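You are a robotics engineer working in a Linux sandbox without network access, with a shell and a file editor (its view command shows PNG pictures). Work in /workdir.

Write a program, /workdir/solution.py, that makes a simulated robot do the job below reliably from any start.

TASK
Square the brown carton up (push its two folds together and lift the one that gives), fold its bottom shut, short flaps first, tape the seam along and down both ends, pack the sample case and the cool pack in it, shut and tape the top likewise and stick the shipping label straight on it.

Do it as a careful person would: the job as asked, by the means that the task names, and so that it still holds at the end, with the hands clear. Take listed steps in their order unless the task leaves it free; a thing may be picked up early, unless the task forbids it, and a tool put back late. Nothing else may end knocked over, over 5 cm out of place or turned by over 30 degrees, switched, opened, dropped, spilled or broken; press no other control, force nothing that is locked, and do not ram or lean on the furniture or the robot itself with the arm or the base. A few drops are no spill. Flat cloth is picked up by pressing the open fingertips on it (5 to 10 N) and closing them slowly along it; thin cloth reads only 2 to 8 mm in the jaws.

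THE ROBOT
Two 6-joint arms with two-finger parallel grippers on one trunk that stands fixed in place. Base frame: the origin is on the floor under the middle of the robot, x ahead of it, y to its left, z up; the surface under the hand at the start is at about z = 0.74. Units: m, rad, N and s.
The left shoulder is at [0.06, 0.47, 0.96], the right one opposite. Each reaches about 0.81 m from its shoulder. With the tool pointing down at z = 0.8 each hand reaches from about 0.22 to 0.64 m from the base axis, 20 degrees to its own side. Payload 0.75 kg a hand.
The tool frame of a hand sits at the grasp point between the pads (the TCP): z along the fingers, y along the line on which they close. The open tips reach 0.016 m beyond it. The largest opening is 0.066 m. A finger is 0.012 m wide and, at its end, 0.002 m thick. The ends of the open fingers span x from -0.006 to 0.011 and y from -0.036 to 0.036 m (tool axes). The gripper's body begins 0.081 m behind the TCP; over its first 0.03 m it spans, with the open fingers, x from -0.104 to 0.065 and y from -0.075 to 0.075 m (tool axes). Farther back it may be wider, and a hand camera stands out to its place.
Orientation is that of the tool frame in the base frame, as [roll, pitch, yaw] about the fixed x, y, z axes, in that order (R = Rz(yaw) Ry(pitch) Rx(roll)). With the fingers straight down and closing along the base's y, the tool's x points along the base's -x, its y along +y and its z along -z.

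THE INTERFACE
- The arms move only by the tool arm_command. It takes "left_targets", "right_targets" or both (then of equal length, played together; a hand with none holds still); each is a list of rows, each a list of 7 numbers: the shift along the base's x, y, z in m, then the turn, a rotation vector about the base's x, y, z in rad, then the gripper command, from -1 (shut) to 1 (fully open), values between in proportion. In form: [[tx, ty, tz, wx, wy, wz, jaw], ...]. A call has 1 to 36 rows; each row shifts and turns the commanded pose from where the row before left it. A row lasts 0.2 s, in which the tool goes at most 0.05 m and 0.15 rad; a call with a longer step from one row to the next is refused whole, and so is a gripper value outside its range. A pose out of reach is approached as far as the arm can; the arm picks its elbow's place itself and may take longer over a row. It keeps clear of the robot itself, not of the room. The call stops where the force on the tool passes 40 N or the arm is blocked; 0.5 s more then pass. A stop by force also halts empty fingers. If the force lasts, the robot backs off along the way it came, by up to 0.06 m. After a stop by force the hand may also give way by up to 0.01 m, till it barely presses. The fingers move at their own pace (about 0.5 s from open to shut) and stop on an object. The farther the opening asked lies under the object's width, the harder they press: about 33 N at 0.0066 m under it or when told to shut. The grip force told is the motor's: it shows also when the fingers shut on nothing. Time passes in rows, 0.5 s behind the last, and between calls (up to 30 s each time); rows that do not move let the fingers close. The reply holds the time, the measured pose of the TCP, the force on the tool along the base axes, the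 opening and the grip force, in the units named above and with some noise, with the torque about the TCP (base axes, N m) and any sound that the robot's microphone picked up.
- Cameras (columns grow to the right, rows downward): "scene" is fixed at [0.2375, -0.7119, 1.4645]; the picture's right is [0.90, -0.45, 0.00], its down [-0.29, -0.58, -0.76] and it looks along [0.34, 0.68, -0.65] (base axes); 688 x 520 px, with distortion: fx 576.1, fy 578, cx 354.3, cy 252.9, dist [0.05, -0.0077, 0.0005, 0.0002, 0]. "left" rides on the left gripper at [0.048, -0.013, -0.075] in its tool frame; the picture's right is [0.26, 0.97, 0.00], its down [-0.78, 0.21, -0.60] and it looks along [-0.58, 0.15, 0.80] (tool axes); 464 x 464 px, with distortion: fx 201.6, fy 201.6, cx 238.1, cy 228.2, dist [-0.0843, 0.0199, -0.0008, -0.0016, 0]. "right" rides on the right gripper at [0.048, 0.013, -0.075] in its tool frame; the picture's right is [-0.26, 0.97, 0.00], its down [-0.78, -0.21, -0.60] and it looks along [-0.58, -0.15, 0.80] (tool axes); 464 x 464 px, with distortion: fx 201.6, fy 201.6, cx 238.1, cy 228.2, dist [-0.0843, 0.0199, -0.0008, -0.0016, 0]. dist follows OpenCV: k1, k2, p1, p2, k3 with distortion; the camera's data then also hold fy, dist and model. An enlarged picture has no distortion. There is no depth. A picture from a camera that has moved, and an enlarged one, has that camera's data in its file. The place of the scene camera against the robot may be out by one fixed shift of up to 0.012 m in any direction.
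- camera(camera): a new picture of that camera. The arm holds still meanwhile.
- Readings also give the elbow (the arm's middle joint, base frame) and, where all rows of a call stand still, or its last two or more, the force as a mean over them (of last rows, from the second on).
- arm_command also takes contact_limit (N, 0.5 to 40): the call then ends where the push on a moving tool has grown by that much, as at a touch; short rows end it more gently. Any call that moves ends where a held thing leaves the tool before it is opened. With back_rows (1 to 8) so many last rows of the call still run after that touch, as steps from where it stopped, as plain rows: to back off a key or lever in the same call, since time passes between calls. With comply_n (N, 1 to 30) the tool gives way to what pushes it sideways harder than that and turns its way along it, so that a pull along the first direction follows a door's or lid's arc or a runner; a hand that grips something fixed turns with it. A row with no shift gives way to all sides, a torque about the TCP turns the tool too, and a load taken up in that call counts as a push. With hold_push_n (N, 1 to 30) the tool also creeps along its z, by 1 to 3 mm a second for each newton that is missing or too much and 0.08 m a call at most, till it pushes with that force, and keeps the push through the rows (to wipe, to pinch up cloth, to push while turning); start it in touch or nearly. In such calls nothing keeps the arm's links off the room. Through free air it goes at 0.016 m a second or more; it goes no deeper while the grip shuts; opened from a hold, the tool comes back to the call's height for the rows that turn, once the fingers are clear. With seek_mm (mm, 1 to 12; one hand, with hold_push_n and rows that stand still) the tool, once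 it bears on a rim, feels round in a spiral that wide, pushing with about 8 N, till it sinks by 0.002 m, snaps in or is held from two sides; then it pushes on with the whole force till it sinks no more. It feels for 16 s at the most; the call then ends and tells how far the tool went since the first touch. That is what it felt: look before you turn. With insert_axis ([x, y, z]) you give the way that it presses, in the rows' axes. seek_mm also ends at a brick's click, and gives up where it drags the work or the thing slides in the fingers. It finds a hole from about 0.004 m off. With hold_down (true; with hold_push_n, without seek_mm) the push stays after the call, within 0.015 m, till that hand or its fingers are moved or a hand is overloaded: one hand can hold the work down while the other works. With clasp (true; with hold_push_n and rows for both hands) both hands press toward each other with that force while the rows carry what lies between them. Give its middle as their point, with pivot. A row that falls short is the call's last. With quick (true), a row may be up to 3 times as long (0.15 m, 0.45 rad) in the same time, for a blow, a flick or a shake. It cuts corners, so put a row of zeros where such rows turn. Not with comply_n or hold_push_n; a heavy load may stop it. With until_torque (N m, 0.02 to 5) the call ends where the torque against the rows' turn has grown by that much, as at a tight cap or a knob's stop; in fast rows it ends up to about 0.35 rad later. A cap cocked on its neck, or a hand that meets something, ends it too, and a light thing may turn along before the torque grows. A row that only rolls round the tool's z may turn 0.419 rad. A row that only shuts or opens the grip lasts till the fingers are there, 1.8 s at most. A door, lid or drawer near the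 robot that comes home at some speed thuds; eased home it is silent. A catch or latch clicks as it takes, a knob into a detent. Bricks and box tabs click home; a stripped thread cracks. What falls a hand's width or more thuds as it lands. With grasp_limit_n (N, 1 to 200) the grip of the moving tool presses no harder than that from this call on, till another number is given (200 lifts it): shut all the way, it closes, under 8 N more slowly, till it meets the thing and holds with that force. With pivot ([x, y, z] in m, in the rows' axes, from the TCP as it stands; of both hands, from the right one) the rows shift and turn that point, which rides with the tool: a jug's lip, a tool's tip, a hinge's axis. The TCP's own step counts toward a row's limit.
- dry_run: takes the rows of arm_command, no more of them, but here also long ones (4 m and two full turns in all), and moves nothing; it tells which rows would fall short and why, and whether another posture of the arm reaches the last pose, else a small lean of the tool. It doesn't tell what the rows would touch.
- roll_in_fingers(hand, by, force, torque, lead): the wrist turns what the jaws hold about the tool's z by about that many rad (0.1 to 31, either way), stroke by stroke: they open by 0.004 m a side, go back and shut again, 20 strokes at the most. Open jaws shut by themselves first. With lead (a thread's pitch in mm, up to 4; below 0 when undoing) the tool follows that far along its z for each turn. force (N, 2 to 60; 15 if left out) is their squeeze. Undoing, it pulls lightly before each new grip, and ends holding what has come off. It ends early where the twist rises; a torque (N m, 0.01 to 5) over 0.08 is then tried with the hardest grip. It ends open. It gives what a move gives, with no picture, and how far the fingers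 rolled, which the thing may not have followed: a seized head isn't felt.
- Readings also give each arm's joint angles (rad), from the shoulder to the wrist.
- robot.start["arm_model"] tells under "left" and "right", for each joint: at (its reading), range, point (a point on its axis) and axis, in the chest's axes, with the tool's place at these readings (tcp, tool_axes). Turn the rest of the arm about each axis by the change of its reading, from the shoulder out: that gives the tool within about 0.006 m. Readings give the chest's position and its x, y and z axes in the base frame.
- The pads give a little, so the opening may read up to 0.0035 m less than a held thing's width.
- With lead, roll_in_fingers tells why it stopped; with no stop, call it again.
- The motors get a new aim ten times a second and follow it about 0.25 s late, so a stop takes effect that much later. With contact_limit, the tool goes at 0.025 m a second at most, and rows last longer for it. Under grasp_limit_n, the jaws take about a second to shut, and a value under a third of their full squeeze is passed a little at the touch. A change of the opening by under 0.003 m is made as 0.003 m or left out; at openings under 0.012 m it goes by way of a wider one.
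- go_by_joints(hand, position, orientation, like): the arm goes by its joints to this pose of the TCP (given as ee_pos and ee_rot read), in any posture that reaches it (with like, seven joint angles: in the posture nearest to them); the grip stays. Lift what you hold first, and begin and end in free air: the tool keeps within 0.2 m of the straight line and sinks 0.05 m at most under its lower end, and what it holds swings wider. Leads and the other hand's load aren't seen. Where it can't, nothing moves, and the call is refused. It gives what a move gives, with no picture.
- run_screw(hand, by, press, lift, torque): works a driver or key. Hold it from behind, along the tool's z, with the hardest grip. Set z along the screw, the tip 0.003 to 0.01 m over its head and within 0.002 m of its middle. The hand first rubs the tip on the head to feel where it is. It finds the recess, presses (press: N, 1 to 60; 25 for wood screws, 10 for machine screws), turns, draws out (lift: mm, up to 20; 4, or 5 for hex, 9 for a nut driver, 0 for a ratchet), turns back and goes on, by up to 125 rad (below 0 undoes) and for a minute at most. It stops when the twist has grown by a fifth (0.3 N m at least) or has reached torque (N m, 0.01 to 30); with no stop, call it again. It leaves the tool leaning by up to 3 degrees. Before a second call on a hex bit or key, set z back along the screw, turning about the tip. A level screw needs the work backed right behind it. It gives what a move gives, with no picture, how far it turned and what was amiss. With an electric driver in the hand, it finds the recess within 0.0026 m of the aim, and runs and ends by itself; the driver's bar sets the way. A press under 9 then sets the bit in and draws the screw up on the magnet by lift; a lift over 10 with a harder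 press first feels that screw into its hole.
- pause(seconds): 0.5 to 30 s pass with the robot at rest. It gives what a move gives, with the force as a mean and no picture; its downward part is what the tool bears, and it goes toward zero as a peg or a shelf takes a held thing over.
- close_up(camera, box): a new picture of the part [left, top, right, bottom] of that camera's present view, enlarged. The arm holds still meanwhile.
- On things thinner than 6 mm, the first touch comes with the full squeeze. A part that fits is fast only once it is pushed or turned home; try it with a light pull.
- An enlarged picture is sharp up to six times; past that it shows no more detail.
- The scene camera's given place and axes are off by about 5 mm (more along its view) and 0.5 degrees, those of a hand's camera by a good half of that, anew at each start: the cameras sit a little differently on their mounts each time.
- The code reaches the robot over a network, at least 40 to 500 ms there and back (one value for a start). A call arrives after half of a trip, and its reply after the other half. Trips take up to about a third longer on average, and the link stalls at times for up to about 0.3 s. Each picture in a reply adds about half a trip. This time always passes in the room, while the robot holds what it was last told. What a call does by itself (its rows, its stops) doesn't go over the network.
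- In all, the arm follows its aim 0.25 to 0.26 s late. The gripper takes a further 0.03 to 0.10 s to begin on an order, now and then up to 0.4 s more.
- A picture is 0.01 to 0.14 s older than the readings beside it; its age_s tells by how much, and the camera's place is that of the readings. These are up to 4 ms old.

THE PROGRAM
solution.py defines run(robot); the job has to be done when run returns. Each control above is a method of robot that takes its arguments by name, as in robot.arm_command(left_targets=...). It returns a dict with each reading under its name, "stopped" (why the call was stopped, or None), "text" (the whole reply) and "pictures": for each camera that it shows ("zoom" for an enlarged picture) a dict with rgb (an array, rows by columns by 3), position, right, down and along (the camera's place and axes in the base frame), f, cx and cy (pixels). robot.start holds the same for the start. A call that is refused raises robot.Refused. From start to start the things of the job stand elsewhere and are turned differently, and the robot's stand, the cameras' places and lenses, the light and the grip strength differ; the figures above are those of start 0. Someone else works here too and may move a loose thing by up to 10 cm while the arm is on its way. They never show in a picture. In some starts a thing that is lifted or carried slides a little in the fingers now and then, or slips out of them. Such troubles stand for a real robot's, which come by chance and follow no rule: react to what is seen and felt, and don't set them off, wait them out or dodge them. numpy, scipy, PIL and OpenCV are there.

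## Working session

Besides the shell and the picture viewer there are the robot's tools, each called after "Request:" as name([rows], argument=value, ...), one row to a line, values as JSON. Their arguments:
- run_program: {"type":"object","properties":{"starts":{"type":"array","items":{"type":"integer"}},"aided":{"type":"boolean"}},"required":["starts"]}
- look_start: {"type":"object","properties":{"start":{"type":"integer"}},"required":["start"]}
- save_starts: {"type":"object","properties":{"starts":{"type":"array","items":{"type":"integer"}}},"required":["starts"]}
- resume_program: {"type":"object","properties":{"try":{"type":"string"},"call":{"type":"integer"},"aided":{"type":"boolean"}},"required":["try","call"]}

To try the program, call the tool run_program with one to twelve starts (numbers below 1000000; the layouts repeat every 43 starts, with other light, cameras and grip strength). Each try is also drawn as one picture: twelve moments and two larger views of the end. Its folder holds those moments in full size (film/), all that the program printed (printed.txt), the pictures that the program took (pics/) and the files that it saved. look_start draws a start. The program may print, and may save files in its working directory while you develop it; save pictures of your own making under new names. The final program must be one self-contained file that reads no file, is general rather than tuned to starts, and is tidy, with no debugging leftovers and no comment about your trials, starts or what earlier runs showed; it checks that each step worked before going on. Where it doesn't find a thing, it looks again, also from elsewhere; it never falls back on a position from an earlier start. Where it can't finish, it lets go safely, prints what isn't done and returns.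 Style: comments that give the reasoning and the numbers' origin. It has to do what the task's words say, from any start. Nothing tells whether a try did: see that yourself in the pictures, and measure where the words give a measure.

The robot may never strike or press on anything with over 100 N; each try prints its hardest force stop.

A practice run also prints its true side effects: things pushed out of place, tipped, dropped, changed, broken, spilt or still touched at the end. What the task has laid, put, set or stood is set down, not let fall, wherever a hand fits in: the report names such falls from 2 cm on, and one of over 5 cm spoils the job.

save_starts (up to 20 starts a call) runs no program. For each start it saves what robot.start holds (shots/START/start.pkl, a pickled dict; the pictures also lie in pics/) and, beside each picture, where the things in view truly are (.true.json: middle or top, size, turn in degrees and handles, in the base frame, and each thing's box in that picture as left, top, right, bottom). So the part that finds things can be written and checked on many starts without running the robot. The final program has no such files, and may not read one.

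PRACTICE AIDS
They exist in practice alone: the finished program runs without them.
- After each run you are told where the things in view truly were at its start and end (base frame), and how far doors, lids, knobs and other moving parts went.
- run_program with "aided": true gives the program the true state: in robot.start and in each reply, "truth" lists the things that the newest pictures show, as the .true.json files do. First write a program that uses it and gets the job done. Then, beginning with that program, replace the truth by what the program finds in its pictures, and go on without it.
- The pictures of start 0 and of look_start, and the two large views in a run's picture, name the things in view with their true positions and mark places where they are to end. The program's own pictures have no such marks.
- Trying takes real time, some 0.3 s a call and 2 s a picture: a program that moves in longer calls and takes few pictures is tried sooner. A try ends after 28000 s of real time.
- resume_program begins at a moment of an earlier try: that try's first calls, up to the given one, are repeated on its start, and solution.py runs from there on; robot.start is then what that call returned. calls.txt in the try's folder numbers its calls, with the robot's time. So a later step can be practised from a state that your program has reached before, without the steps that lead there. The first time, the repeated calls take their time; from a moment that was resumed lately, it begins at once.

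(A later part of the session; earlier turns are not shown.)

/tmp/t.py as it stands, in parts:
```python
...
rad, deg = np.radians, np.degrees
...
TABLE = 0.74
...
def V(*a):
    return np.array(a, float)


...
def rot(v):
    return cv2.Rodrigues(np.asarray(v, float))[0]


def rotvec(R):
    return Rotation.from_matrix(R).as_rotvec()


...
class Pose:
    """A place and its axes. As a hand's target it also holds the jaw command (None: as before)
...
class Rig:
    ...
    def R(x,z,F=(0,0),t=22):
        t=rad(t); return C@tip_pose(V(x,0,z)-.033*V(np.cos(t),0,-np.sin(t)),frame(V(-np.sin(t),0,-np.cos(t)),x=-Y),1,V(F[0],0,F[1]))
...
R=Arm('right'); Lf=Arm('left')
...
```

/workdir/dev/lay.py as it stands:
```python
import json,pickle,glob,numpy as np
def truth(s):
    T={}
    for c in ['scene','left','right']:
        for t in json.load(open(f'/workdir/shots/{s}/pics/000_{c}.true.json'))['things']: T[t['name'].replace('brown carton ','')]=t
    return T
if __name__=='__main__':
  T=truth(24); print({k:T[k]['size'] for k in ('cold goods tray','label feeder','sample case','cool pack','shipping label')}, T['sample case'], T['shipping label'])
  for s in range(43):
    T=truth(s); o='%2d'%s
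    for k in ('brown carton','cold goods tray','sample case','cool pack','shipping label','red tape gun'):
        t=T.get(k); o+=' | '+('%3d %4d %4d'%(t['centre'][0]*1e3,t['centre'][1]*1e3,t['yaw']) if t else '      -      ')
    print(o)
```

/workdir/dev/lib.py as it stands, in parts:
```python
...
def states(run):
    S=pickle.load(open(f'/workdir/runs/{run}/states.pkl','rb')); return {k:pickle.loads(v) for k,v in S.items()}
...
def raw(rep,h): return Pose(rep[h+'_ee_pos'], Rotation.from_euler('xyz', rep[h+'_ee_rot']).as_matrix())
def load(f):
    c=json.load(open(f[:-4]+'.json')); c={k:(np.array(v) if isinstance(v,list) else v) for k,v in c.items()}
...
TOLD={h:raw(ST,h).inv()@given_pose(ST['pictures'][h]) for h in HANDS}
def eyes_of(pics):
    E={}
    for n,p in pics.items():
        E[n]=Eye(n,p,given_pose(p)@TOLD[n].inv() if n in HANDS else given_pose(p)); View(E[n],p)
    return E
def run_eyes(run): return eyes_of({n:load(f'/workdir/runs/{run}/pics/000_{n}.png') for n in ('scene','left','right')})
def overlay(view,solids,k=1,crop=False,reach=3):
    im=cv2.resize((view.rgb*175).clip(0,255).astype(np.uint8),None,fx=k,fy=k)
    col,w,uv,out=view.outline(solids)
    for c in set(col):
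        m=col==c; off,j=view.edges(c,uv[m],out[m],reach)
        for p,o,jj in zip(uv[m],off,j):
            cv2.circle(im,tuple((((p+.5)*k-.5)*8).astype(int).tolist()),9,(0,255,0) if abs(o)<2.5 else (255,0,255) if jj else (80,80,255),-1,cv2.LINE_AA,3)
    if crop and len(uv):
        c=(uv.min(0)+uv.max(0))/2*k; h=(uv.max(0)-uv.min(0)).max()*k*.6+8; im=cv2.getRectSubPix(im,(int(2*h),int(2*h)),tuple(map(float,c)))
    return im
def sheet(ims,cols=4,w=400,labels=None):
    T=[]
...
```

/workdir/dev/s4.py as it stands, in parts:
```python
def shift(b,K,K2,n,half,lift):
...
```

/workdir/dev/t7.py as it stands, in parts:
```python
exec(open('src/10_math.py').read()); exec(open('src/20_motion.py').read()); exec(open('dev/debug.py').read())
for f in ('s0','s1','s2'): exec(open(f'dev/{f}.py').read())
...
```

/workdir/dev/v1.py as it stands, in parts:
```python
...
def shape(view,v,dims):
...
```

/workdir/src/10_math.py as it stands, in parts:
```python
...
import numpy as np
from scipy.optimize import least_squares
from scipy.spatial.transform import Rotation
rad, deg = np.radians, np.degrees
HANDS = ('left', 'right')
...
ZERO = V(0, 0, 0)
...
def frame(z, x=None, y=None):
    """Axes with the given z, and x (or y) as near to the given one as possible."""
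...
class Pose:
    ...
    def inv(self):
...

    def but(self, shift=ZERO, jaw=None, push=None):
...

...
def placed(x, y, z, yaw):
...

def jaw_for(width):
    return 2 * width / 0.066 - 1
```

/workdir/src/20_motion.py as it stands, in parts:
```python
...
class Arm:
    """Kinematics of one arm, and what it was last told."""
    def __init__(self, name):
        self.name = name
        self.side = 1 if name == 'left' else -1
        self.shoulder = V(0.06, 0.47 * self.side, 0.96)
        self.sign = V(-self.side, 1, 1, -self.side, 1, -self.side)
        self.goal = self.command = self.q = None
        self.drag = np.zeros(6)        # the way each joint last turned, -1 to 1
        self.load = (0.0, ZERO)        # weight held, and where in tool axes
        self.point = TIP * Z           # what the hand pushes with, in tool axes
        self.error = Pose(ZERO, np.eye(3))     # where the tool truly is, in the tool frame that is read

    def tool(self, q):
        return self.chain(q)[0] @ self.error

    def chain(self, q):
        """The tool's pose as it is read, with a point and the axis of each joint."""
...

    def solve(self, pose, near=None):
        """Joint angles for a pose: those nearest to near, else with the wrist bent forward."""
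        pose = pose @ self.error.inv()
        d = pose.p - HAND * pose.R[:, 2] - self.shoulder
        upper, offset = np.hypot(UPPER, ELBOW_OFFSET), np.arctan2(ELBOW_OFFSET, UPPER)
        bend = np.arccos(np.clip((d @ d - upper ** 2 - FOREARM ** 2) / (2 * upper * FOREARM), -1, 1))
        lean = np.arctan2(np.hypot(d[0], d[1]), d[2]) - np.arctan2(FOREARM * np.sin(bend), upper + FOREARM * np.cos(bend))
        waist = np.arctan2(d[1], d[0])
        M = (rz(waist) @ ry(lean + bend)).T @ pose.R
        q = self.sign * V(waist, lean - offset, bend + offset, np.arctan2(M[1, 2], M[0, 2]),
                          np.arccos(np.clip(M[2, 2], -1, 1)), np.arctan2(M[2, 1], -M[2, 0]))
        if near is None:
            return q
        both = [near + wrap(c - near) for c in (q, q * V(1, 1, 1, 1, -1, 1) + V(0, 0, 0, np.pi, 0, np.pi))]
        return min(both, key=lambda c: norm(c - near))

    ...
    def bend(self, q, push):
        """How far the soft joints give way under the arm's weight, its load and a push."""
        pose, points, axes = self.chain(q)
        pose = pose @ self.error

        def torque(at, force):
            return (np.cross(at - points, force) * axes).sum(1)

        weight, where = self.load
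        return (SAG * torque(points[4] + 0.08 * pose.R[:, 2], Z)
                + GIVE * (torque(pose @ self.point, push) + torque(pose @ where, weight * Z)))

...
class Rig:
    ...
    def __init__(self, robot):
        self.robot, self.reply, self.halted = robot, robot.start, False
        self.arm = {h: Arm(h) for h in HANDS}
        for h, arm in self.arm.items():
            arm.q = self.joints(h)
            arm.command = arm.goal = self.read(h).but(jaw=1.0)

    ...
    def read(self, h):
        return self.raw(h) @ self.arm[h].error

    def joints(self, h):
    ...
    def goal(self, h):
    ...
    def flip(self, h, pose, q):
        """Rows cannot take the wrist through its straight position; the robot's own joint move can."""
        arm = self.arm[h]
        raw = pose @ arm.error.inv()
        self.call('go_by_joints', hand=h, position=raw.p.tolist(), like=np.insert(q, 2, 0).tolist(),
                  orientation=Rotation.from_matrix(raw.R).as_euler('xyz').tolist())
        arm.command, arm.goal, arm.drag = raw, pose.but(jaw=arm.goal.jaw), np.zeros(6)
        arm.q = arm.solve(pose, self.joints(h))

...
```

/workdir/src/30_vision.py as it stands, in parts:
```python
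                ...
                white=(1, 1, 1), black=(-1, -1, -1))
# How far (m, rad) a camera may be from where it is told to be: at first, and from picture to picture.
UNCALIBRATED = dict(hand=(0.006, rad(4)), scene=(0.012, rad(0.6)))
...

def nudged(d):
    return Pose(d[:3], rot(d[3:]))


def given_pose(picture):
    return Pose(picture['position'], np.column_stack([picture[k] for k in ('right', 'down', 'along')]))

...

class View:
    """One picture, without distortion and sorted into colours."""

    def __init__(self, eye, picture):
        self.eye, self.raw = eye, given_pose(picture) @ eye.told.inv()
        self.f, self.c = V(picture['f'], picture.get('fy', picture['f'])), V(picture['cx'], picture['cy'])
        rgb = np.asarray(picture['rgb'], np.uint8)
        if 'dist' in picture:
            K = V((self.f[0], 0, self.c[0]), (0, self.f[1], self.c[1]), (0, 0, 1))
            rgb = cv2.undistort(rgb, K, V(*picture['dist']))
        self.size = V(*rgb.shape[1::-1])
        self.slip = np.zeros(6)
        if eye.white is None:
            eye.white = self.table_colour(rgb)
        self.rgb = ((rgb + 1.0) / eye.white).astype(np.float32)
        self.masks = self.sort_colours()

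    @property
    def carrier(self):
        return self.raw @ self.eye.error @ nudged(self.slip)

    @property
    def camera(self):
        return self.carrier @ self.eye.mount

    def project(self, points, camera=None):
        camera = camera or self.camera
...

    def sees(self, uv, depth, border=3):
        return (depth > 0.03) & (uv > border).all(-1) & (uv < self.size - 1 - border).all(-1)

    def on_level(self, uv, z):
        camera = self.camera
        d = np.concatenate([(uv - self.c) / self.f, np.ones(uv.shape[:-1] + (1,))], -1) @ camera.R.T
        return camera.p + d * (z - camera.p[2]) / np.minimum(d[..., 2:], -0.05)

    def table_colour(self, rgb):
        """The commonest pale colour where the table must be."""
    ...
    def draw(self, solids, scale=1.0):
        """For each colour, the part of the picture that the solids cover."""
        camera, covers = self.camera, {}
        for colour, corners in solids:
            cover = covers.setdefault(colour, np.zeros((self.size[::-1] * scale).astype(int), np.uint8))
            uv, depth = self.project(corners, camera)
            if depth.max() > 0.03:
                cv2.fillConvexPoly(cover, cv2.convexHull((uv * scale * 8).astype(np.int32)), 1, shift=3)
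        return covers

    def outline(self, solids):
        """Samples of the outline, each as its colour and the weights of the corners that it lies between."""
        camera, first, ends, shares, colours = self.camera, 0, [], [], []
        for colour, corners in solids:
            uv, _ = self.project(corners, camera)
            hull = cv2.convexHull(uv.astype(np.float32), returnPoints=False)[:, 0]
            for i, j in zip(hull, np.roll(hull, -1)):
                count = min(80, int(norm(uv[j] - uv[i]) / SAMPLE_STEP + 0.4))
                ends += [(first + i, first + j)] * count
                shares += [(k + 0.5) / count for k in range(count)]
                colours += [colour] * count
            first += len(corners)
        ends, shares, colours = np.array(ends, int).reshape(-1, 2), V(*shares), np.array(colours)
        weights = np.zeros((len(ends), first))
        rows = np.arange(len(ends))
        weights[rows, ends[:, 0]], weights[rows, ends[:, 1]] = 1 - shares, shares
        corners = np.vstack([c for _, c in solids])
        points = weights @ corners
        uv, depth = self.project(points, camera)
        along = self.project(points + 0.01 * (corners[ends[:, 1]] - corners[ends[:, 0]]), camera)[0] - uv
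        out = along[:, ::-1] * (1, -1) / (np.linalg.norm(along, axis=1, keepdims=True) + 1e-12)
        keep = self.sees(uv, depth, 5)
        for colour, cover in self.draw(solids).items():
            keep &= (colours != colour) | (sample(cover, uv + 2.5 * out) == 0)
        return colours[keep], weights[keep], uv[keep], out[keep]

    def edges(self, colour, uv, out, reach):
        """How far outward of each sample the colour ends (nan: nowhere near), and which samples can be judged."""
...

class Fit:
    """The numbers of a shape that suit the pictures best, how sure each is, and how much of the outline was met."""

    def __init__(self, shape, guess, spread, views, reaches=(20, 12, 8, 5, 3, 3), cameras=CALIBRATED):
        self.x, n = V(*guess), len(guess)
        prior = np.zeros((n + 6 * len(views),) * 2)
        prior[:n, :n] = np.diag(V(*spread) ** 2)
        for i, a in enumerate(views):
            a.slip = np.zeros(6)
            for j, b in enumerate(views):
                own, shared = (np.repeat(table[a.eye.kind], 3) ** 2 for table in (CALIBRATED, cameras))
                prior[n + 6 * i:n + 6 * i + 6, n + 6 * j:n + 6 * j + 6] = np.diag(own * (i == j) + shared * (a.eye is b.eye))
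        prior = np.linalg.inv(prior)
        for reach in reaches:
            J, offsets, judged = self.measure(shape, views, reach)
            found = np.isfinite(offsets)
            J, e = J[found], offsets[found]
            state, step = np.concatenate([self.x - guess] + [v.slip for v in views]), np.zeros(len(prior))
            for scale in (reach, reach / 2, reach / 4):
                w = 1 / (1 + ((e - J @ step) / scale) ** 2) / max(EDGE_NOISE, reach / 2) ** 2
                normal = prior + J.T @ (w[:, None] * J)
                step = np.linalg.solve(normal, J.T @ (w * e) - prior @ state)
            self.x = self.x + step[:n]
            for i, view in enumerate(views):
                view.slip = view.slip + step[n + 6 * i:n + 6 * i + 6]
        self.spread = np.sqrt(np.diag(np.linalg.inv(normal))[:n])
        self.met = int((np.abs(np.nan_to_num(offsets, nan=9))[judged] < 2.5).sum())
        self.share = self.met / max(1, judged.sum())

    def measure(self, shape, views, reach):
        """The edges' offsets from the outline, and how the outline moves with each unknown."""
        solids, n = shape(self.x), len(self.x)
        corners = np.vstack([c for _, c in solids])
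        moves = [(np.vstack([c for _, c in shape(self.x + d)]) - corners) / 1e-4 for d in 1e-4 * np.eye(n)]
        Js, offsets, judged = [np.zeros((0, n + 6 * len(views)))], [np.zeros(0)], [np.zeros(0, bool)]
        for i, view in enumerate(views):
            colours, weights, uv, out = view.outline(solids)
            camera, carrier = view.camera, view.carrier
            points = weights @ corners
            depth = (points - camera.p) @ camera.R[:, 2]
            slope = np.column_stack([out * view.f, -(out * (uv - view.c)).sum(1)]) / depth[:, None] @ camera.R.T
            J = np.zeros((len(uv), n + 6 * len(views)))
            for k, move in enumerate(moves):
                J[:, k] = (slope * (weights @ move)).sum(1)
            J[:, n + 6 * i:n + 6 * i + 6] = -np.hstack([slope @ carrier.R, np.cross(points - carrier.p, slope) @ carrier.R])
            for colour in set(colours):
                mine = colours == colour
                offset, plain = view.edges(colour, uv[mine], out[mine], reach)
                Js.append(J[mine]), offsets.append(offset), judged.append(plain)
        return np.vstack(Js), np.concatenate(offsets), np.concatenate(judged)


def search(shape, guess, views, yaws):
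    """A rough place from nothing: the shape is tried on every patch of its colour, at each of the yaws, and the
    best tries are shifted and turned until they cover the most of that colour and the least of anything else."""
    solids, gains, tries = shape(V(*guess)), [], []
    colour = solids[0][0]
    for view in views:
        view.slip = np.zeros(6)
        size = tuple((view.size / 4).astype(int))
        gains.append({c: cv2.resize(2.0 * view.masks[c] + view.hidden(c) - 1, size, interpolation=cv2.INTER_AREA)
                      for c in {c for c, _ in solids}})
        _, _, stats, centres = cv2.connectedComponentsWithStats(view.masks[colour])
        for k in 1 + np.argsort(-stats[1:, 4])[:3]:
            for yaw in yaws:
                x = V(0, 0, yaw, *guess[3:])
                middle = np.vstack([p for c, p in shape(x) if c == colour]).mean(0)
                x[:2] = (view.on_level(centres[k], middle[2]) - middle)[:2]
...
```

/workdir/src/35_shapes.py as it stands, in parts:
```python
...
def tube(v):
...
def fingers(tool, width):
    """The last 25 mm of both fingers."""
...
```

```bash
cd /workdir; cat > dev/v3.py <<'E'
exec(open('/workdir/dev/lib.py').read())
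D=pickle.load(open('dev/cal.pkl','rb'))
def diff(a,b): return np.r_[1e3*(a.p-b.p),deg(rotvec(a.R@b.R.T))]
def grav(a,q):
    pose,pts,axes=a.chain(q); return (np.cross(pts[4]+.08*pose.R[:,2]-pts,-Z)*axes).sum(1)
G=dict(j=(slice(0,6),[.05]*6),t=(slice(6,9),[.005]*3),r=(slice(9,12),[.1]*3),g=(slice(12,18),[.2]*6),b=(slice(18,21),[.03]*3),B=(slice(21,24),[.03]*3),s=(slice(24,30),[1e-6,1e-6,1e-6,.02,.02,.02]))
for model in sys.argv[1:]:
  print(model); tot=[]
  for (s,h),(Q,W) in D.items():
    a=Arm(h); Q=[a.solve(Pose(w[0],w[1]),q) for q,w in zip(Q,W)]
    def sg(q):
        pose,pts,axes=a.chain(q); g=grav(a,q); g[5]=np.cross(-pose.R[:,0]*.01,-Z)@axes[5]; return np.tanh(g/.003)
    def T(q,x):
        P=a.chain(q+x[:6]+x[12:18]*grav(a,q)+x[24:30]*sg(q))[0]@nudged(x[6:12]); R=rot(x[21:24]); return Pose(a.shoulder+R@(P.p-a.shoulder)+x[18:21],R@P.R)
    def res(x): return np.array([diff(T(q,x),Pose(w[2],w[3]))/V(1,1,1,.3,.3,.3) for q,w in zip(Q,W)])
    sig=np.full(30,1e-7)
    for k in model: sig[G[k][0]]=G[k][1]
    r=least_squares(lambda y:np.r_[res(y*sig).ravel(),y],np.zeros(30)); x=r.x*sig; R=res(x)*V(1,1,1,.3,.3,.3); tot.append(R)
    print('  ',s,h[0],'%.1fmm %.2fdeg'%(np.sqrt((R[:,:3]**2).sum(1).mean()),np.sqrt((R[:,3:]**2).sum(1).mean())),*[np.round(x[G[k][0]]*(1e3 if k in 'tb' else 1 if k=='g' else 57.3),2 if k=='g' else 1) for k in model])
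  print('   all',np.vstack(tot).std(0))
E
python3 dev/v3.py jb jbt jbtrB jbts
```

```text
jb
   13 l 2.6mm 0.53deg [-1.2  0.4 -0.4  1.8  1.  -2. ] [-7.3  0.6  2.3]
   13 r 3.6mm 0.62deg [ 2.7  0.1 -0.3 -4.8 -2.7 -1.8] [-6.5 -3.2  0.9]
   302 l 2.8mm 0.42deg [ 0.6 -0.2 -0.  -0.3 -2.2  1.5] [-1.4  3.2 -0.3]
   302 r 2.7mm 0.61deg [-0.6 -0.7  0.3  1.9 -1.  -0.4] [-1.9 -1.2 -1.4]
   17 l 1.8mm 0.35deg [-1.1  0.1 -0.6  2.  -0.  -1.3] [-10.    0.8  -1.1]
   17 r 3.9mm 0.87deg [ 1.1 -0.4  0.1  0.4 -3.5 -2.3] [ -5.7 -10.    1.6]
   201 l 2.5mm 0.43deg [ 0.6  1.5 -0.6 -1.7 -2.3  6.5] [-4.6  4.3 10.8]
   201 r 1.5mm 0.32deg [ 0.1  0.5 -0.3 -0.9  1.5  1. ] [2.1 0.3 3.2]
   all [1.7635 1.6215 1.4055 0.3722 0.3579 0.1597]
jbt
   13 l 1.4mm 0.40deg [-1.7 -0.2  0.1  2.1  1.4 -2.4] [-6.5 -9.3 -5.2] [ 0.6  2.1 -8.3]
   13 r 3.2mm 0.56deg [ 2.7  0.3  0.  -4.8 -3.3 -2. ] [-4.1 -3.   2.9] [ 1.5 -3.  -0.8]
   302 l 2.3mm 0.37deg [ 0.6  0.2 -0.3 -0.  -2.4  1.3] [-1.7  6.2  3. ] [1.3 1.2 2. ]
   302 r 1.9mm 0.61deg [-0.8 -0.6  0.3  1.9 -1.1 -0.6] [-3.  -0.5 -2.7] [ 2.5  0.8 -2. ]
   17 l 1.1mm 0.30deg [-1.4 -0.8  0.3  2.1  0.2 -1.5] [-8.6 -7.  -7.7] [-0.6  0.6 -5.4]
   17 r 3.1mm 0.91deg [ 0.8 -0.  -0.3  0.3 -3.6 -2.5] [-7.9 -8.9  2.9] [1.4 2.  0.5]
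   201 l 1.6mm 0.39deg [ 0.4  0.4  0.4 -1.4 -2.1  6.1] [-3.2 -0.9  6.7] [-1.6  1.6 -1.2]
   201 r 1.3mm 0.32deg [ 0.1  0.3 -0.1 -0.8  1.5  1. ] [3.  1.1 0.9] [ 0.2  0.6 -1.6]
   all [1.3344 1.2566 1.0985 0.332  0.3604 0.1639]
jbtrB
   13 l 1.3mm 0.21deg [-0.7  0.8 -0.1  1.9  1.3 -0.3] [-1.2 -4.7 -5. ] [ 0.8  1.9 -7.9] [ 0.4 -0.1  1.2] [-0.4 -0.8  0.2]
   13 r 2.3mm 0.45deg [ 2.5  0.5 -1.  -4.3 -2.3 -0.2] [-5.  -8.8  5.2] [-1.9 -1.6  2.1] [-0.8  0.2 -0.9] [-1.1 -0.1  0.9]
   302 l 2.2mm 0.31deg [ 0.5 -0.8 -0.4 -0.1 -2.2  0.3] [-1.4  6.2  2.5] [1.4 1.2 1.7] [ 0.1 -0.1 -1.1] [ 0.9  0.6 -0.2]
   302 r 1.9mm 0.36deg [-0.8 -0.6  0.1  2.  -0.9 -0.2] [-4.1  0.8 -3.6] [ 2.5  0.8 -2.1] [ 0.1 -0.5 -0.7] [ 0.   0.2 -0.3]
   17 l 1.1mm 0.27deg [-0.9 -0.4  0.5  2.2  0.2 -0.3] [-7.4 -7.4 -9.1] [-0.5  0.7 -5.9] [-0.1  0.   1.1] [-0.4 -0.5  0.3]
   17 r 2.8mm 0.49deg [ 0.3 -0.6 -0.5  0.4 -3.3 -0.6] [-9.3 -7.3  4.4] [1.5 2.4 1. ] [ 0.4 -0.5 -2.2] [-0.3  0.9  0.1]
   201 l 1.6mm 0.30deg [ 0.2 -0.6  0.  -1.5 -1.9  1.2] [-4.3 -0.6  6.7] [-1.6  1.6 -1.3] [ 0.1 -0.1 -4.9] [ 1.   0.8 -0.1]
   201 r 1.2mm 0.27deg [ 0.2  0.6 -0.3 -1.   1.4  0.2] [2.  0.3 2.8] [ 0.1  0.5 -0.5] [-0.1 -0.2  0.9] [0.2 0.  0.1]
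   all [1.2012 1.1463 0.8952 0.1857 0.2412 0.1606]
jbts
   13 l 1.4mm 0.35deg [-1.7 -0.1  0.1  2.   1.5 -2.5] [-6.7 -9.6 -5.6] [ 0.5  2.2 -8.6] [ 0.   0.   0.  -0.1 -0.   0.1]
   13 r 3.1mm 0.56deg [ 2.8  0.4  0.2 -5.  -3.6 -2. ] [-4.4 -3.8  5.8] [ 1.3 -3.3  0.3] [ 0.   0.   0.  -0.2  0.2  0.3]
   302 l 2.2mm 0.27deg [ 0.7  0.2 -0.3 -0.  -2.4  1.4] [-1.2  6.6  3.7] [1.4 1.2 2.7] [ 0.   0.  -0.   0.1  0.1 -0.3]
   302 r 1.9mm 0.52deg [-0.8 -0.5  0.4  1.9 -1.2 -0.6] [-2.8 -0.5 -0.7] [ 2.8  0.7 -0.3] [-0.  -0.  -0.   0.3  0.1 -0.1]
   17 l 1.1mm 0.26deg [-1.4 -0.8  0.2  2.1  0.3 -1.5] [-8.9 -7.2 -8.5] [-0.6  0.6 -5.7] [ 0.   0.  -0.  -0.  -0.   0.2]
   17 r 3.2mm 0.68deg [ 0.7 -0.1 -0.3  0.2 -3.4 -2.6] [-7.3 -8.6  4.9] [1.7 2.2 2.4] [ 0.   0.  -0.   0.5  0.2 -0.1]
   201 l 1.6mm 0.35deg [ 0.4  0.4  0.5 -1.3 -2.1  6.1] [-2.8 -0.6  7. ] [-1.7  1.6 -0.4] [-0.   0.   0.   0.2  0.1 -0.1]
   201 r 1.4mm 0.31deg [ 0.1  0.2 -0.1 -0.8  1.5  1. ] [3.3 1.2 0.7] [ 0.3  0.6 -1.7] [ 0.  -0.  -0.   0.1 -0.   0. ]
   all [1.2997 1.271  1.0911 0.2495 0.3121 0.1734]
```

```bash
cd /workdir; cat > dev/v4.py <<'E'
exec(open('/workdir/dev/lib.py').read())
D=pickle.load(open('dev/cal.pkl','rb'))
def diff(a,b): return np.r_[1e3*(a.p-b.p),deg(rotvec(a.R@b.R.T))]
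for (s,h),(Q,W) in D.items():
    a=Arm(h); Q=[a.solve(Pose(w[0],w[1]),q) for q,w in zip(Q,W)]
    E=np.array([diff(Pose(w[2],w[3]),Pose(w[0],w[1])) for w in W])
    r=least_squares(lambda x:np.r_[np.array([diff(a.chain(q+x)[0],Pose(w[2],w[3]))[3:]/.3 for q,w in zip(Q,W)]).ravel(),x/V(.03,.01,.01,.1,.1,.1)],np.zeros(6))
    Pd=np.array([diff(a.chain(q+r.x)[0],a.chain(q)[0])[:3] for q in Q])
    print(s,h[0],'raw mean',np.round(E.mean(0)[:3],1),'sd',np.round(E.std(0)[:3],1),'| rot-only dq',np.round(deg(r.x),1),'rms %.2f'%(r.fun[:-6].std()*.3),'pred sd',np.round(Pd.std(0),1),'left over',np.round((E[:,:3]-Pd).mean(0),1),np.round((E[:,:3]-Pd).std(0),1))
    if (s,h) in((13,'right'),(17,'right')): print(np.round(np.hstack([Q,E,Pd]),1))
E
python3 dev/v4.py
```

```text
13 l raw mean [0.8 4.9 1.3] sd [2.  0.9 2.2] | rot-only dq [-1.7 -0.1 -0.1  1.9  1.6 -2.3] rms 0.22 pred sd [1.  1.9 3.4] left over [-9.  -3.3 -0.7] [1.8 2.2 1.9]
13 r raw mean [-1.8  2.7 -1.6] sd [2.8 2.2 4.4] | rot-only dq [ 2.3  0.2  0.2 -5.  -3.3 -2.2] rms 0.29 pred sd [3.6 2.8 6.1] left over [-7.7 -0.5  3.9] [2.7 1.3 2.8]
[[  0.4  -0.2   2.    0.3   1.    2.3   2.    1.9   1.3  -4.2  -4.8   4.6   6.7   2.1  -2.3]
 [  0.4  -0.1   1.9   0.3   1.2   1.2  -0.2   3.4  -0.1  -3.6  -5.4   4.6   8.5   2.   -3.2]
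 [  0.3   0.5   1.4   0.4   1.5   1.1  -1.4   0.8  -6.3  -2.8  -4.6   4.7   5.5   3.5  -9.6]
 [  0.2   0.1   1.6   0.5   1.5   1.2   0.1   0.9  -6.3  -4.4  -4.1   4.    6.    0.6 -10.1]
 [  0.7  -0.2   2.1  -0.1   0.9   2.3  -2.8   7.4   5.9  -2.1  -6.    5.8   6.6   9.    3.8]
 [  0.6   0.1   1.5   0.1   1.5   1.5  -2.8   3.5   0.3  -2.1  -5.9   4.1   9.1   5.6  -2.2]
 [  0.1   0.2   1.6   0.5   1.5   0.8   0.    0.6  -7.5  -4.4  -3.8   4.4   5.    0.6 -11.2]
 [  0.7  -0.2   1.8   0.    1.2   1.8  -2.9   5.1   2.7  -2.2  -6.3   4.7   8.9   5.8   1.1]
 [ -0.4  -0.    2.2   0.9   1.2   2.1  -8.2   0.9  -4.4  -7.4  -1.    4.5  -3.6  -0.1 -15.8]]
302 l raw mean [-1.2 -2.2  4.1] sd [1.8 3.2 3.7] | rot-only dq [ 0.7 -0.  -0.   0.1 -2.5  1.2] rms 0.21 pred sd [2.9 3.  3.3] left over [-1.   4.3  1.1] [1.5 2.5 1. ]
302 r raw mean [-1.1  1.1  2.8] sd [3.1 1.2 1.9] | rot-only dq [-0.6 -0.  -0.   1.9 -1.3 -0.4] rms 0.35 pred sd [2.2 1.4 2. ] left over [-4.6 -2.6  1.7] [2.4 1.8 0.4]
17 l raw mean [0.5 2.8 3.9] sd [2.3 1.1 2. ] | rot-only dq [-1.3 -0.3 -0.3  1.9  0.3 -1.3] rms 0.17 pred sd [1.4 0.6 2. ] left over [-10.2  -1.3  -3.1] [1.7 1.1 0.9]
17 r raw mean [-2.1  2.8  1.7] sd [5.4 4.4 2.6] | rot-only dq [ 1.4 -0.1 -0.1  0.6 -3.7 -2. ] rms 0.49 pred sd [6.3 3.7 3.1] left over [ -5.5 -12.7   3.6] [2.8 2.8 1.3]
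[[  0.8  -0.1   1.8  -0.3   1.2  -2.2   2.3  -0.2   7.2   3.   -0.6   4.    0.8  18.1   4. ]
 [  0.8   0.4   1.4  -0.3   1.5  -1.3  -4.7   5.8   1.3   3.5  -0.9   4.    0.4  19.1  -1.8]
 [ -0.4   0.6   1.5   0.8   1.8   1.1   3.   -5.    1.5  -2.5  -4.1  -0.6  12.1   8.5  -5.5]
 [ -0.2   0.5   1.4   0.7   1.8   0.9   3.8  -1.2   0.3  -0.8  -4.7   0.4  11.6  10.8  -3.4]
 [  0.    0.3   1.4   0.5   1.8   0.7   4.1   2.9   1.2   0.4  -4.5   1.6   9.8  12.8  -1.1]
 [  1.2   0.5   1.5  -0.5   1.6   1.3  -9.4   9.5  -1.3   2.5   0.9   4.   -5.5  17.7  -4.9]
 [  0.9   0.3   1.4  -0.2   1.7   0.4  -6.2   6.6   0.5   3.2  -1.8   4.1  -0.1  18.1  -2. ]
 [  1.1   0.5   1.4  -0.5   1.6  -1.3 -10.    6.4  -0.5   3.    0.8   4.6  -4.1  18.8  -4.2]
 [  0.5  -0.1   1.8  -0.    1.3  -1.   -1.5   0.6   5.3   2.5  -3.    3.4   5.7  16.1   2.4]]
201 l raw mean [-2.3 -1.7  0.3] sd [2.1 3.7 4.8] | rot-only dq [ 0.5  0.4  0.4 -1.4 -2.1  6.1] rms 0.22 pred sd [1.6 2.2 3.4] left over [-3.   0.3  6.8] [1.4 1.6 1.9]
201 r raw mean [-0.8 -2.   1.5] sd [1.6 1.8 1.1] | rot-only dq [ 0.3  0.1  0.1 -0.8  1.5  1.1] rms 0.18 pred sd [1.3 1.9 0.8] left over [ 4.3 -0.   2.2] [1.2 0.9 0.7]
```

```bash
cd /workdir
python3 - <<'E'
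import re
s=open('src/10_math.py').read()
s=s.replace('''def jaw_for(width):''','''def nudged(d):
    """A small shift and turn, given as six numbers."""
    return Pose(d[:3], rot(d[3:]))


def jaw_for(width):''')
open('src/10_math.py','w').write(s)
s=open('src/20_motion.py').read()
s=s.replace('''        self.error = Pose(ZERO, np.eye(3))     # where the tool truly is, in the tool frame that is read

    def tool(self, q):
        return self.chain(q)[0] @ self.error
''','''        self.fault = np.zeros(15)      # what the readings miss: joint offsets, a shift of the arm, a nudge of the tool

    def tool(self, q, fault=None):
        """Where the tool truly is at these joint readings."""
        fault = self.fault if fault is None else fault
        return (self.chain(q + fault[:6])[0] @ nudged(fault[9:])).but(shift=fault[6:9])
''')
s=s.replace('''    def solve(self, pose, near=None):
        """Joint angles for a pose: those nearest to near, else with the wrist bent forward."""
        pose = pose @ self.error.inv()
        d =''','''    def solve(self, pose, near=None):
        """Joint readings for a true pose: those nearest to near, else with the wrist bent forward."""
        pose, offsets = pose.but(shift=-self.fault[6:9]) @ nudged(self.fault[9:]).inv(), self.fault[:6]
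        return self.unchain(pose, None if near is None else near + offsets) - offsets

    def unchain(self, pose, near):
        d =''')
s=s.replace('''        pose, points, axes = self.chain(q)
        pose = pose @ self.error

''','''        pose, points, axes = self.chain(q)

''')
s=s.replace('''            arm.command = arm.goal = self.read(h).but(jaw=1.0)''','''            arm.command = arm.goal = self.raw(h).but(jaw=1.0)''')
s=s.replace('''        return self.raw(h) @ self.arm[h].error''','''        return self.arm[h].tool(self.joints(h))''')
s=s.replace('''        raw = pose @ arm.error.inv()''','''        raw = arm.chain(q)[0]''')
open('src/20_motion.py','w').write(s)

s=open('src/30_vision.py').read()
a=s.index('# How far (m, rad)'); b=s.index('class View:')
s=s[:a]+'''# How far (m, rad) the cameras may be from where they are told to be. A hand: as in Arm.fault; the wrist joints
# are off by degrees. The scene camera: a shift and a turn. On top of that, from one picture to the next: SLIP.
FAULT = dict(hand=np.r_[rad([1.3, 0.5, 0.5, 2.5, 2.5, 3]), [0.007] * 3, [0.0015] * 3, [rad(0.4)] * 3],
             scene=np.repeat([0.01, rad(0.6)], 3))
SLIP = dict(hand=np.repeat([0.001, rad(0.25)], 3), scene=np.repeat([0.0005, rad(0.03)], 3))
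SAMPLE_STEP = 5         # px between the samples along an outline
EDGE_NOISE = 1.5        # px; more than a single edge's, as neighbouring samples err together


def given_pose(picture):
    return Pose(picture['position'], np.column_stack([picture[k] for k in ('right', 'down', 'along')]))


class Eye:
    """A camera: what carries it, its place on that, and the colour that the table has in its pictures."""

    def __init__(self, name, part, arm=None, told=nudged(np.zeros(6))):
        self.name, self.part, self.arm, self.kind = name, part, arm, 'hand' if arm else 'scene'
        self.told = self.mount = told
        self.white = None


class Optics:
    """The three cameras, and all that is known of their faults: one vector with its covariance."""

    def __init__(self, arms, told):
        self.eye = {h: Eye(h, slice(15 * i, 15 * i + 15), arms[h], told[h]) for i, h in enumerate(HANDS)}
        self.eye['scene'] = Eye('scene', slice(30, 36))
        self.fault = np.zeros(36)
        self.unknown = np.diag(np.concatenate([FAULT[e.kind] for e in self.eye.values()]) ** 2)
        # The faults are such that a hand pointing down over the table is within some millimetres of its reading.
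        rows = []
        for h, arm in arms.items():
            q = arm.solve(Pose(V(0.4, 0.15 * arm.side, 0.85), frame(-Z, x=-X)))
            rows.append(np.zeros((3, 36)))
            rows[-1][:, self.eye[h].part] = V(*[arm.tool(q, d).p - arm.tool(q).p for d in 1e-5 * np.eye(15)]).T / 1e-5
        J = np.vstack(rows) / 0.004
        self.covariance = self.unknown = np.linalg.inv(np.linalg.inv(self.unknown) + J.T @ J)

    def learn(self, fit):
        """Keep what a fit has shown. A little is forgotten each time, as the faults also depend on the posture."""
        self.fault, self.covariance = fit.fault, fit.covariance + 0.002 * self.unknown
        for eye in self.eye.values():
            if eye.arm:
                arm = eye.arm
                arm.fault = self.fault[eye.part]
                arm.goal = arm.tool(arm.q).but(jaw=arm.goal.jaw, push=arm.goal.push)


'''+s[b:]
s=s.replace('''    def __init__(self, eye, picture):
        self.eye, self.raw = eye, given_pose(picture) @ eye.told.inv()
''','''    def __init__(self, optics, name, picture):
        self.optics, self.eye = optics, optics.eye[name]
        self.raw = given_pose(picture) @ self.eye.told.inv()
        self.q = self.eye.arm.unchain(self.raw, self.eye.arm.q) if self.eye.arm else None
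''')
s=s.replace('''        self.slip = np.zeros(6)
        if eye.white is None:
            eye.white = self.table_colour(rgb)
        self.rgb = ((rgb + 1.0) / eye.white).astype(np.float32)
''','''        self.place()
        if self.eye.white is None:
            self.eye.white = self.table_colour(rgb)
        self.rgb = ((rgb + 1.0) / self.eye.white).astype(np.float32)
''')
a=s.index('    @property\n    def carrier'); b=s.index('    def sees(')
s=s[:a]+'''    def carried(self, fault):
        return self.eye.arm.tool(self.q, fault) if self.eye.arm else self.raw @ nudged(fault)

    def place(self, fault=None, slip=np.zeros(6)):
        self.carrier = self.carried((self.optics.fault if fault is None else fault)[self.eye.part]) @ nudged(slip)
        self.camera = self.carrier @ self.eye.mount

    def sway(self):
        """How each fault shifts and turns what carries the camera, in its own axes."""
        fault, sway = self.optics.fault[self.eye.part], np.zeros((6, 36))
        back = self.carried(fault).inv()
        moved = [back @ self.carried(fault + d) for d in 1e-4 * np.eye(len(fault))]
        sway[:, self.eye.part] = V(*[np.r_[m.p, rotvec(m.R)] for m in moved]).T / 1e-4
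        return sway

    def project(self, points):
        d = (points - self.camera.p) @ self.camera.R
        return self.c + self.f * d[..., :2] / np.maximum(d[..., 2:], 0.02), d[..., 2]

'''+s[b:]
s=s.replace('''        camera = self.camera
        d = np.concatenate([(uv - self.c) / self.f, np.ones(uv.shape[:-1] + (1,))], -1) @ camera.R.T
        return camera.p + d * (z - camera.p[2]) / np.minimum(d[..., 2:], -0.05)''','''        d = np.concatenate([(uv - self.c) / self.f, np.ones(uv.shape[:-1] + (1,))], -1) @ self.camera.R.T
        return self.camera.p + d * (z - self.camera.p[2]) / np.minimum(d[..., 2:], -0.05)''')
s=s.replace('camera, covers = self.camera, {}','covers = {}').replace('self.project(corners, camera)','self.project(corners)').replace('camera, first, ends, shares, colours = self.camera, 0, [], [], []','first, ends, shares, colours = 0, [], [], []').replace('self.project(points, camera)','self.project(points)').replace('corners[ends[:, 0]]), camera)[0]','corners[ends[:, 0]]))[0]')
a=s.index('class Fit:'); b=s.index('def search(')
s=s[:a]+'''class Fit:
    """The numbers of a shape that suit the pictures best, how sure each is, and how much of the outline was met.
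    The cameras' faults and slips are solved for as well, unless the shape is fixed to the hand that looks."""

    def __init__(self, shape, guess, spread, views, reaches=(20, 12, 8, 5, 3, 3), in_hand=False):
        optics, n = views[0].optics, len(guess)
        start = np.r_[guess, optics.fault, np.zeros(6 * len(views))]
        prior = np.linalg.inv(block_diag(np.diag(V(*spread) ** 2), optics.covariance,
                                         *[np.diag(SLIP[view.eye.kind] ** 2) for view in views]))
        sways = [np.hstack([view.sway(), np.eye(6 * len(views))[6 * i:6 * i + 6]]) * (not in_hand) for i, view in enumerate(views)]
        state = start
        for reach in reaches:
            for view, slip in zip(views, state[n + 36:].reshape(-1, 6)):
                view.place(state[n:n + 36], slip)
            J, offsets, judged = self.measure(shape, state[:n], views, sways, reach)
            J, e, step = J[np.isfinite(offsets)], offsets[np.isfinite(offsets)], 0 * state
            # Edges that belong to something else lose their weight round by round.
            for scale in (reach, reach / 2, reach / 4):
                w = 1 / (1 + ((e - J @ step) / scale) ** 2) / max(EDGE_NOISE, reach / 2) ** 2
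                normal = prior + J.T @ (w[:, None] * J)
                step = np.linalg.solve(normal, J.T @ (w * e) - prior @ (state - start))
            state = state + step
        covariance = np.linalg.inv(normal)
        self.x, self.spread = state[:n], np.sqrt(np.diag(covariance)[:n])
        self.fault, self.covariance = state[n:n + 36], covariance[n:n + 36, n:n + 36]
        self.met = int((np.abs(np.nan_to_num(offsets, nan=9))[judged] < 2.5).sum())
        self.share = self.met / max(1, judged.sum())

    @staticmethod
    def measure(shape, x, views, sways, reach):
        """The edges' offsets from the outline, and how the outline moves with each unknown."""
        solids = shape(x)
        corners = np.vstack([c for _, c in solids])
        moves = [(np.vstack([c for _, c in shape(x + d)]) - corners) / 1e-4 for d in 1e-4 * np.eye(len(x))]
        Js, offsets, judged = [np.zeros((0, len(x) + sways[0].shape[1]))], [np.zeros(0)], [np.zeros(0, bool)]
        for view, sway in zip(views, sways):
            colours, weights, uv, out = view.outline(solids)
            camera, carrier, points = view.camera, view.carrier, weights @ corners
            depth = (points - camera.p) @ camera.R[:, 2]
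            slope = np.column_stack([out * view.f, -(out * (uv - view.c)).sum(1)]) / depth[:, None] @ camera.R.T
            J = np.column_stack([(slope * (weights @ move)).sum(1) for move in moves]
                                + [-np.hstack([slope @ carrier.R, np.cross(points - carrier.p, slope) @ carrier.R]) @ sway])
            for colour in sorted(set(colours)):
                mine = colours == colour
                offset, plain = view.edges(colour, uv[mine], out[mine], reach)
                Js.append(J[mine])
                offsets.append(offset)
                judged.append(plain)
        return np.vstack(Js), np.concatenate(offsets), np.concatenate(judged)


'''+s[b:]
s=s.replace('''        view.slip = np.zeros(6)
        size =''','''        view.place()
        size =''')
open('src/30_vision.py','w').write(s)
s=open('src/10_math.py').read().replace('from scipy.optimize import least_squares','from scipy.linalg import block_diag\nfrom scipy.optimize import least_squares'); open('src/10_math.py','w').write(s)
s=open('dev/lib.py').read()
a=s.index('def eyes_of'); b=s.index('def overlay')
s=s[:a]+'''def optics_of(st):
    arms={h:Arm(h) for h in HANDS}
    for h,a in arms.items(): a.q=np.delete(st[h+'_joint angles'],2); a.goal=raw(st,h).but(jaw=1)
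    O=Optics(arms,{h:raw(st,h).inv()@given_pose(st['pictures'][h]) for h in HANDS})
    for n,p in st['pictures'].items(): View(O,n,p)
    return O
def run_views(run,O=None):
    """all pictures of a run: (call number, View, reply before)"""
    S=states(run); H=pickle.load(open(f'/workdir/runs/{run}/hist.pkl','rb')); n0=max(S)-len(H)
    if O is None: O=optics_of({**S[0]['reply'],'pictures':{n:load(f'/workdir/runs/{run}/pics/000_{n}.png') for n in ('scene','left','right')}})
    F=[f for f in sorted(glob.glob(f'/workdir/runs/{run}/pics/*.png')) if '/000_' not in f]; out=[]
    for i,(name,k,r) in enumerate(H):
        if name in('camera','close_up'):
            f=F.pop(0); st=S[n0+i]
            for h in HANDS: O.eye[h].arm.q=np.delete(st['reply'][h+'_joint angles'],2)
            w=View(O,k['camera'],load(f)); w.n=n0+i+1; w.T=S[n0+i+1]['T']; w.file=f; w.reply=st['reply']; out.append(w)
    return O,out
'''+s[b:]
open('dev/lib.py','w').write(s)
E
cat > dev/v5.py <<'E'
exec(open('/workdir/dev/lib.py').read())
D=pickle.load(open('dev/cal.pkl','rb')); rng=np.random.default_rng(0)
def diff(a,b): return np.r_[1e3*(a.p-b.p),deg(rotvec(a.R@b.R.T))]
for s in (13,302,17,201):
    O,W=run_views(f'069_start{s}'); t=W[-1].T['brown carton']; g=V(*t['centre'][:2],rad(t['yaw']),rad(2))
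    Wh={h:[w for w in W[3:] if w.eye.name==h] for h in HANDS}
    for h in HANDS:
        o=np.median([Fit(lambda v:fingers(w.carrier@Pose(v,np.eye(3)),.066),ZERO,[.003]*3,[w],(12,8,5,3,3),True).x for w in Wh[h]],0); O.eye[h].mount=O.eye[h].told.but(shift=-o)
    for k in (2,3,4,9):
        O.fault=np.zeros(36); O.covariance=O.unknown; use=[W[0]]+[Wh[h][i] for h in HANDS for i in rng.permutation(9)[:k]]
        t0=time.time(); x=search(tube,[0,0,0,rad(2)],use,rad(np.arange(-135,-44,15)))[0]; t1=time.time()
        f=Fit(tube,x,[.05,.05,.3,rad(.5)],use,(30,30,20,12,8,5,3,3)); O.learn(f); o='%d k%d search%s %.1fs fit %.1fs share %.2f err%s sd%s'%(s,k,np.round((x-g)[:3]*V(1e3,1e3,57)),t1-t0,time.time()-t1,f.share,np.round((f.x-g)*V(1e3,1e3,57,57),1),np.round(f.spread*V(1e3,1e3,57,57),1))
        G=placed(*g[:2],0,g[2])@placed(*f.x[:2],0,f.x[2]).inv()
        for h in HANDS:
            E=[]
            for w,d in zip(Wh[h],D[s,h][1]): w.place(); E.append(diff(G@w.carrier,Pose(d[2],d[3])))
            E=np.array(E); o+=' |%s %.1fmm %.2fd'%(h[0],np.sqrt((E[:,:3]**2).sum(1).mean()),np.sqrt((E[:,3:]**2).sum(1).mean()))
        print(o)
    print('     ',np.round(deg(O.fault[:6]),1),np.round(1e3*O.fault[6:12],1),np.round(deg(O.fault[15:21]),1),np.round(1e3*O.fault[21:27],1),np.round(1e3*O.fault[30:33],1))
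E
python3 dev/v5.py
```

```text
13 k2 search[-5. -0. -2.] 0.5s fit 0.2s share 1.00 err[ 2.  -5.8 -0.3 -1.2] sd[3.  2.9 0.4 0.2] |l 4.3mm 0.40d |r 5.5mm 0.75d
13 k3 search[-10.   6.  -4.] 0.8s fit 0.2s share 1.00 err[ 3.8 -6.  -0.6 -0.9] sd[3.  2.9 0.4 0.2] |l 3.4mm 0.37d |r 4.6mm 0.64d
13 k4 search[-3. -6. -2.] 0.9s fit 0.3s share 1.00 err[ 3.2 -5.7 -0.3 -1.3] sd[2.8 2.7 0.4 0.2] |l 4.0mm 0.44d |r 5.1mm 0.75d
13 k9 search[-8.  1. -2.] 2.1s fit 0.6s share 0.99 err[ 3.2 -5.7 -0.4 -1.3] sd[2.7 2.7 0.4 0.2] |l 3.6mm 0.40d |r 5.3mm 0.73d
      [-0.8  0.   0.1  1.8  1.2 -2.2] [ 4.  -4.8 -0.1  1.2  0.5 -0. ] [ 1.3 -0.1 -0.2 -4.6 -2.9 -2.7] [-9.4 -2.4 -3.7 -0.4 -0.4 -0.3] [ 0.2 -1.2  3.1]
302 k2 search[-7.  3.  1.] 0.3s fit 0.1s share 1.00 err[ 3.2  2.7  0.2 -0.3] sd[3.  2.8 0.4 0.3] |l 3.8mm 0.58d |r 3.3mm 0.63d
302 k3 search[ 0. -9.  1.] 0.5s fit 0.2s share 1.00 err[ 3.5  3.   0.3 -0.2] sd[2.9 2.8 0.4 0.2] |l 3.8mm 0.49d |r 2.9mm 0.50d
302 k4 search[-2. -2. -0.] 0.7s fit 0.2s share 1.00 err[ 2.8  2.5  0.2 -0.1] sd[2.8 2.7 0.4 0.2] |l 3.9mm 0.48d |r 2.5mm 0.56d
302 k9 search[-2. -6.  1.] 1.9s fit 0.6s share 1.00 err[ 3.3  3.2  0.1 -0.2] sd[2.6 2.6 0.4 0.1] |l 4.2mm 0.56d |r 2.6mm 0.46d
      [ 0.1  0.2 -0.1 -0.2 -2.4  0.8] [-4.4  1.3  2.6  0.1  1.2 -0.6] [-0.5 -0.4 -0.1  2.  -1.  -0.4] [-0.6 -0.4 -1.5  0.3 -0.6  0.2] [  2.4   0.5 -16.6]
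17 k2 search[-4.  1. -1.] 0.4s fit 0.1s share 0.99 err[ 4.4 -1.9 -0.5 -0.8] sd[2.9 2.8 0.4 0.3] |l 2.7mm 0.52d |r 5.6mm 0.80d
17 k3 search[-11.  -2.  -1.] 0.5s fit 0.2s share 0.99 err[ 4.  -1.9 -0.6 -0.7] sd[3.  2.8 0.4 0.3] |l 2.1mm 0.49d |r 6.3mm 0.84d
17 k4 search[ -4. -11.  -3.] 0.7s fit 0.2s share 0.99 err[ 5.1 -2.2 -0.6 -0.7] sd[2.8 2.7 0.4 0.2] |l 1.9mm 0.51d |r 5.7mm 0.78d
17 k9 search[-2. -7. -3.] 1.8s fit 0.5s share 1.00 err[ 3.7 -2.5 -0.7 -0.9] sd[2.6 2.6 0.3 0.1] |l 2.0mm 0.53d |r 5.8mm 0.83d
      [-0.7  0.  -0.2  2.1  0.1 -1.7] [ 1.3 -1.3  1.4 -0.6  0.1 -0.3] [-0.  -0.4 -0.1  0.4 -3.5 -2.6] [-9.6 -6.1 -2.5 -1.   0.  -1.2] [ -2.7  -4.6 -10.9]
201 k2 search[-2.  2.  1.] 0.3s fit 0.1s share 1.00 err[ 2.4  3.1 -0.1 -0.6] sd[3.3 2.9 0.5 0.3] |l 3.1mm 0.59d |r 2.2mm 0.63d
201 k3 search[ 5.  3. -1.] 0.5s fit 0.2s share 1.00 err[ 0.6  2.2  0.2 -0.3] sd[3.  2.8 0.4 0.3] |l 2.1mm 0.51d |r 2.1mm 0.41d
201 k4 search[ 2. 11. -1.] 0.7s fit 0.2s share 1.00 err[ 2.3  3.5 -0.  -0.6] sd[3.  2.8 0.4 0.2] |l 3.0mm 0.61d |r 3.1mm 0.67d
201 k9 search[ 5.  3. -1.] 2.2s fit 0.8s share 1.00 err[ 1.3  2.9  0.1 -0.6] sd[2.7 2.6 0.4 0.2] |l 2.4mm 0.43d |r 2.3mm 0.52d
      [ 0.2  0.5  0.3 -1.5 -2.1  5.9] [-5.6  0.5  5.1  0.4 -0.7 -0.8] [ 0.1 -0.   0.  -0.9  1.4  0.8] [ 3.5  4.  -0.  -0.7  1.  -0.2] [-2.7 -0.3 -5.9]
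```

```bash
cd /workdir; cat > dev/v6.py <<'E'
exec(open('/workdir/dev/lib.py').read())
def shape(v):
    global LENGTH,WIDTH,FLAP,SLIT,HEIGHT,BOARD
    WIDTH,FLAP,SLIT,BOARD=v[4:8]; LENGTH=WIDTH+.065
    return tube(v[:4])
EDGE_NOISE=1.0
for s in (13,302,17,201):
    O,W=run_views(f'069_start{s}'); t=W[-1].T['brown carton']; g=V(*t['centre'][:2],rad(t['yaw']),rad(2))
    use=W[:1]+W[3:-1]
    for h in HANDS:
        o=np.median([Fit(lambda v:fingers(w.carrier@Pose(v,np.eye(3)),.066),ZERO,[.003]*3,[w],(12,8,5,3,3),True).x for w in use if w.eye.name==h],0); O.eye[h].mount=O.eye[h].told.but(shift=-o)
    f=Fit(shape,[*g,.1455,.074,.003,.0035],[.05,.05,.3,rad(.2),.003,.003,.002,.0005],use,(30,30,20,12,8,5,3,3,2,2))
    print(s,np.round((f.x[:4]-g)*V(1e3,1e3,57,57),1),np.round(1e3*f.x[4:],1),np.round(1e3*f.spread[4:],1))
    # residuals by position round the outline
    C=placed(*f.x[:2],TABLE,f.x[2]); sol=shape(f.x); cor=np.vstack([c for _,c in sol]); R=[]
    for w in use:
        col,wt,uv,out=w.outline(sol); off,j=w.edges('card',uv,out,2); P=C.inv()@(wt@cor); R.append(np.column_stack([P,off])[np.isfinite(off)])
    R=np.vstack(R); o='   rms %.2f'%R[:,3].std()
    for nm,m in dict(Awall=(R[:,0]<-.1)&(abs(R[:,1])<.045),Aflap=(R[:,0]<-.098)&(abs(R[:,1])>.055)&(abs(R[:,1])<.115),Cwall=(R[:,0]>.245)&(abs(R[:,1])<.045),Cflap=(R[:,0]>.243)&(abs(R[:,1])>.055)&(abs(R[:,1])<.115),near=(R[:,1]<-.118),far=R[:,1]>.118).items(): o+=' %s %.2f+-%.2f'%(nm,R[m,3].mean(),R[m,3].std())
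    print(o)
w=use[11]; im=overlay(w,sol,4,True); w2=use[3]; sheet([im,overlay(w2,sol,4,True)],2,800)
E
python3 dev/v6.py
```

```text
13 [ 3.6 -3.9 -0.5 -1.3] [146.5  74.7   3.3   0. ] [0.7 0.5 0.1 0.1]
   rms 0.69 Awall 0.83+-0.42 Aflap 0.75+-0.34 Cwall -0.43+-0.14 Cflap -0.20+-0.31 near 0.47+-0.66 far -0.19+-0.65
302 [-0.8  8.4 -0.3 -0.9] [144.8  73.1   3.5   0.2] [0.6 0.4 0.1 0.1]
   rms 0.66 Awall 0.40+-0.37 Aflap 0.17+-0.27 Cwall 0.11+-0.26 Cflap 0.44+-0.24 near 0.32+-0.79 far 0.21+-0.81
17 [ 2.5 -0.8 -0.8 -0.9] [146.6  74.6   3.6   0. ] [0.6 0.4 0.1 0.1]
   rms 0.57 Awall -0.07+-0.16 Aflap -0.13+-0.33 Cwall 0.03+-0.21 Cflap 0.31+-0.24 near 0.06+-0.62 far 0.10+-0.74
201 [ 2.2  5.6  0.2 -0.8] [144.8  73.3   3.8  -0.1] [0.6 0.4 0.1 0.1]
   rms 0.63 Awall 0.14+-0.20 Aflap 0.01+-0.35 Cwall 0.44+-0.26 Cflap 0.81+-0.29 near 0.30+-0.68 far 0.25+-0.79
```

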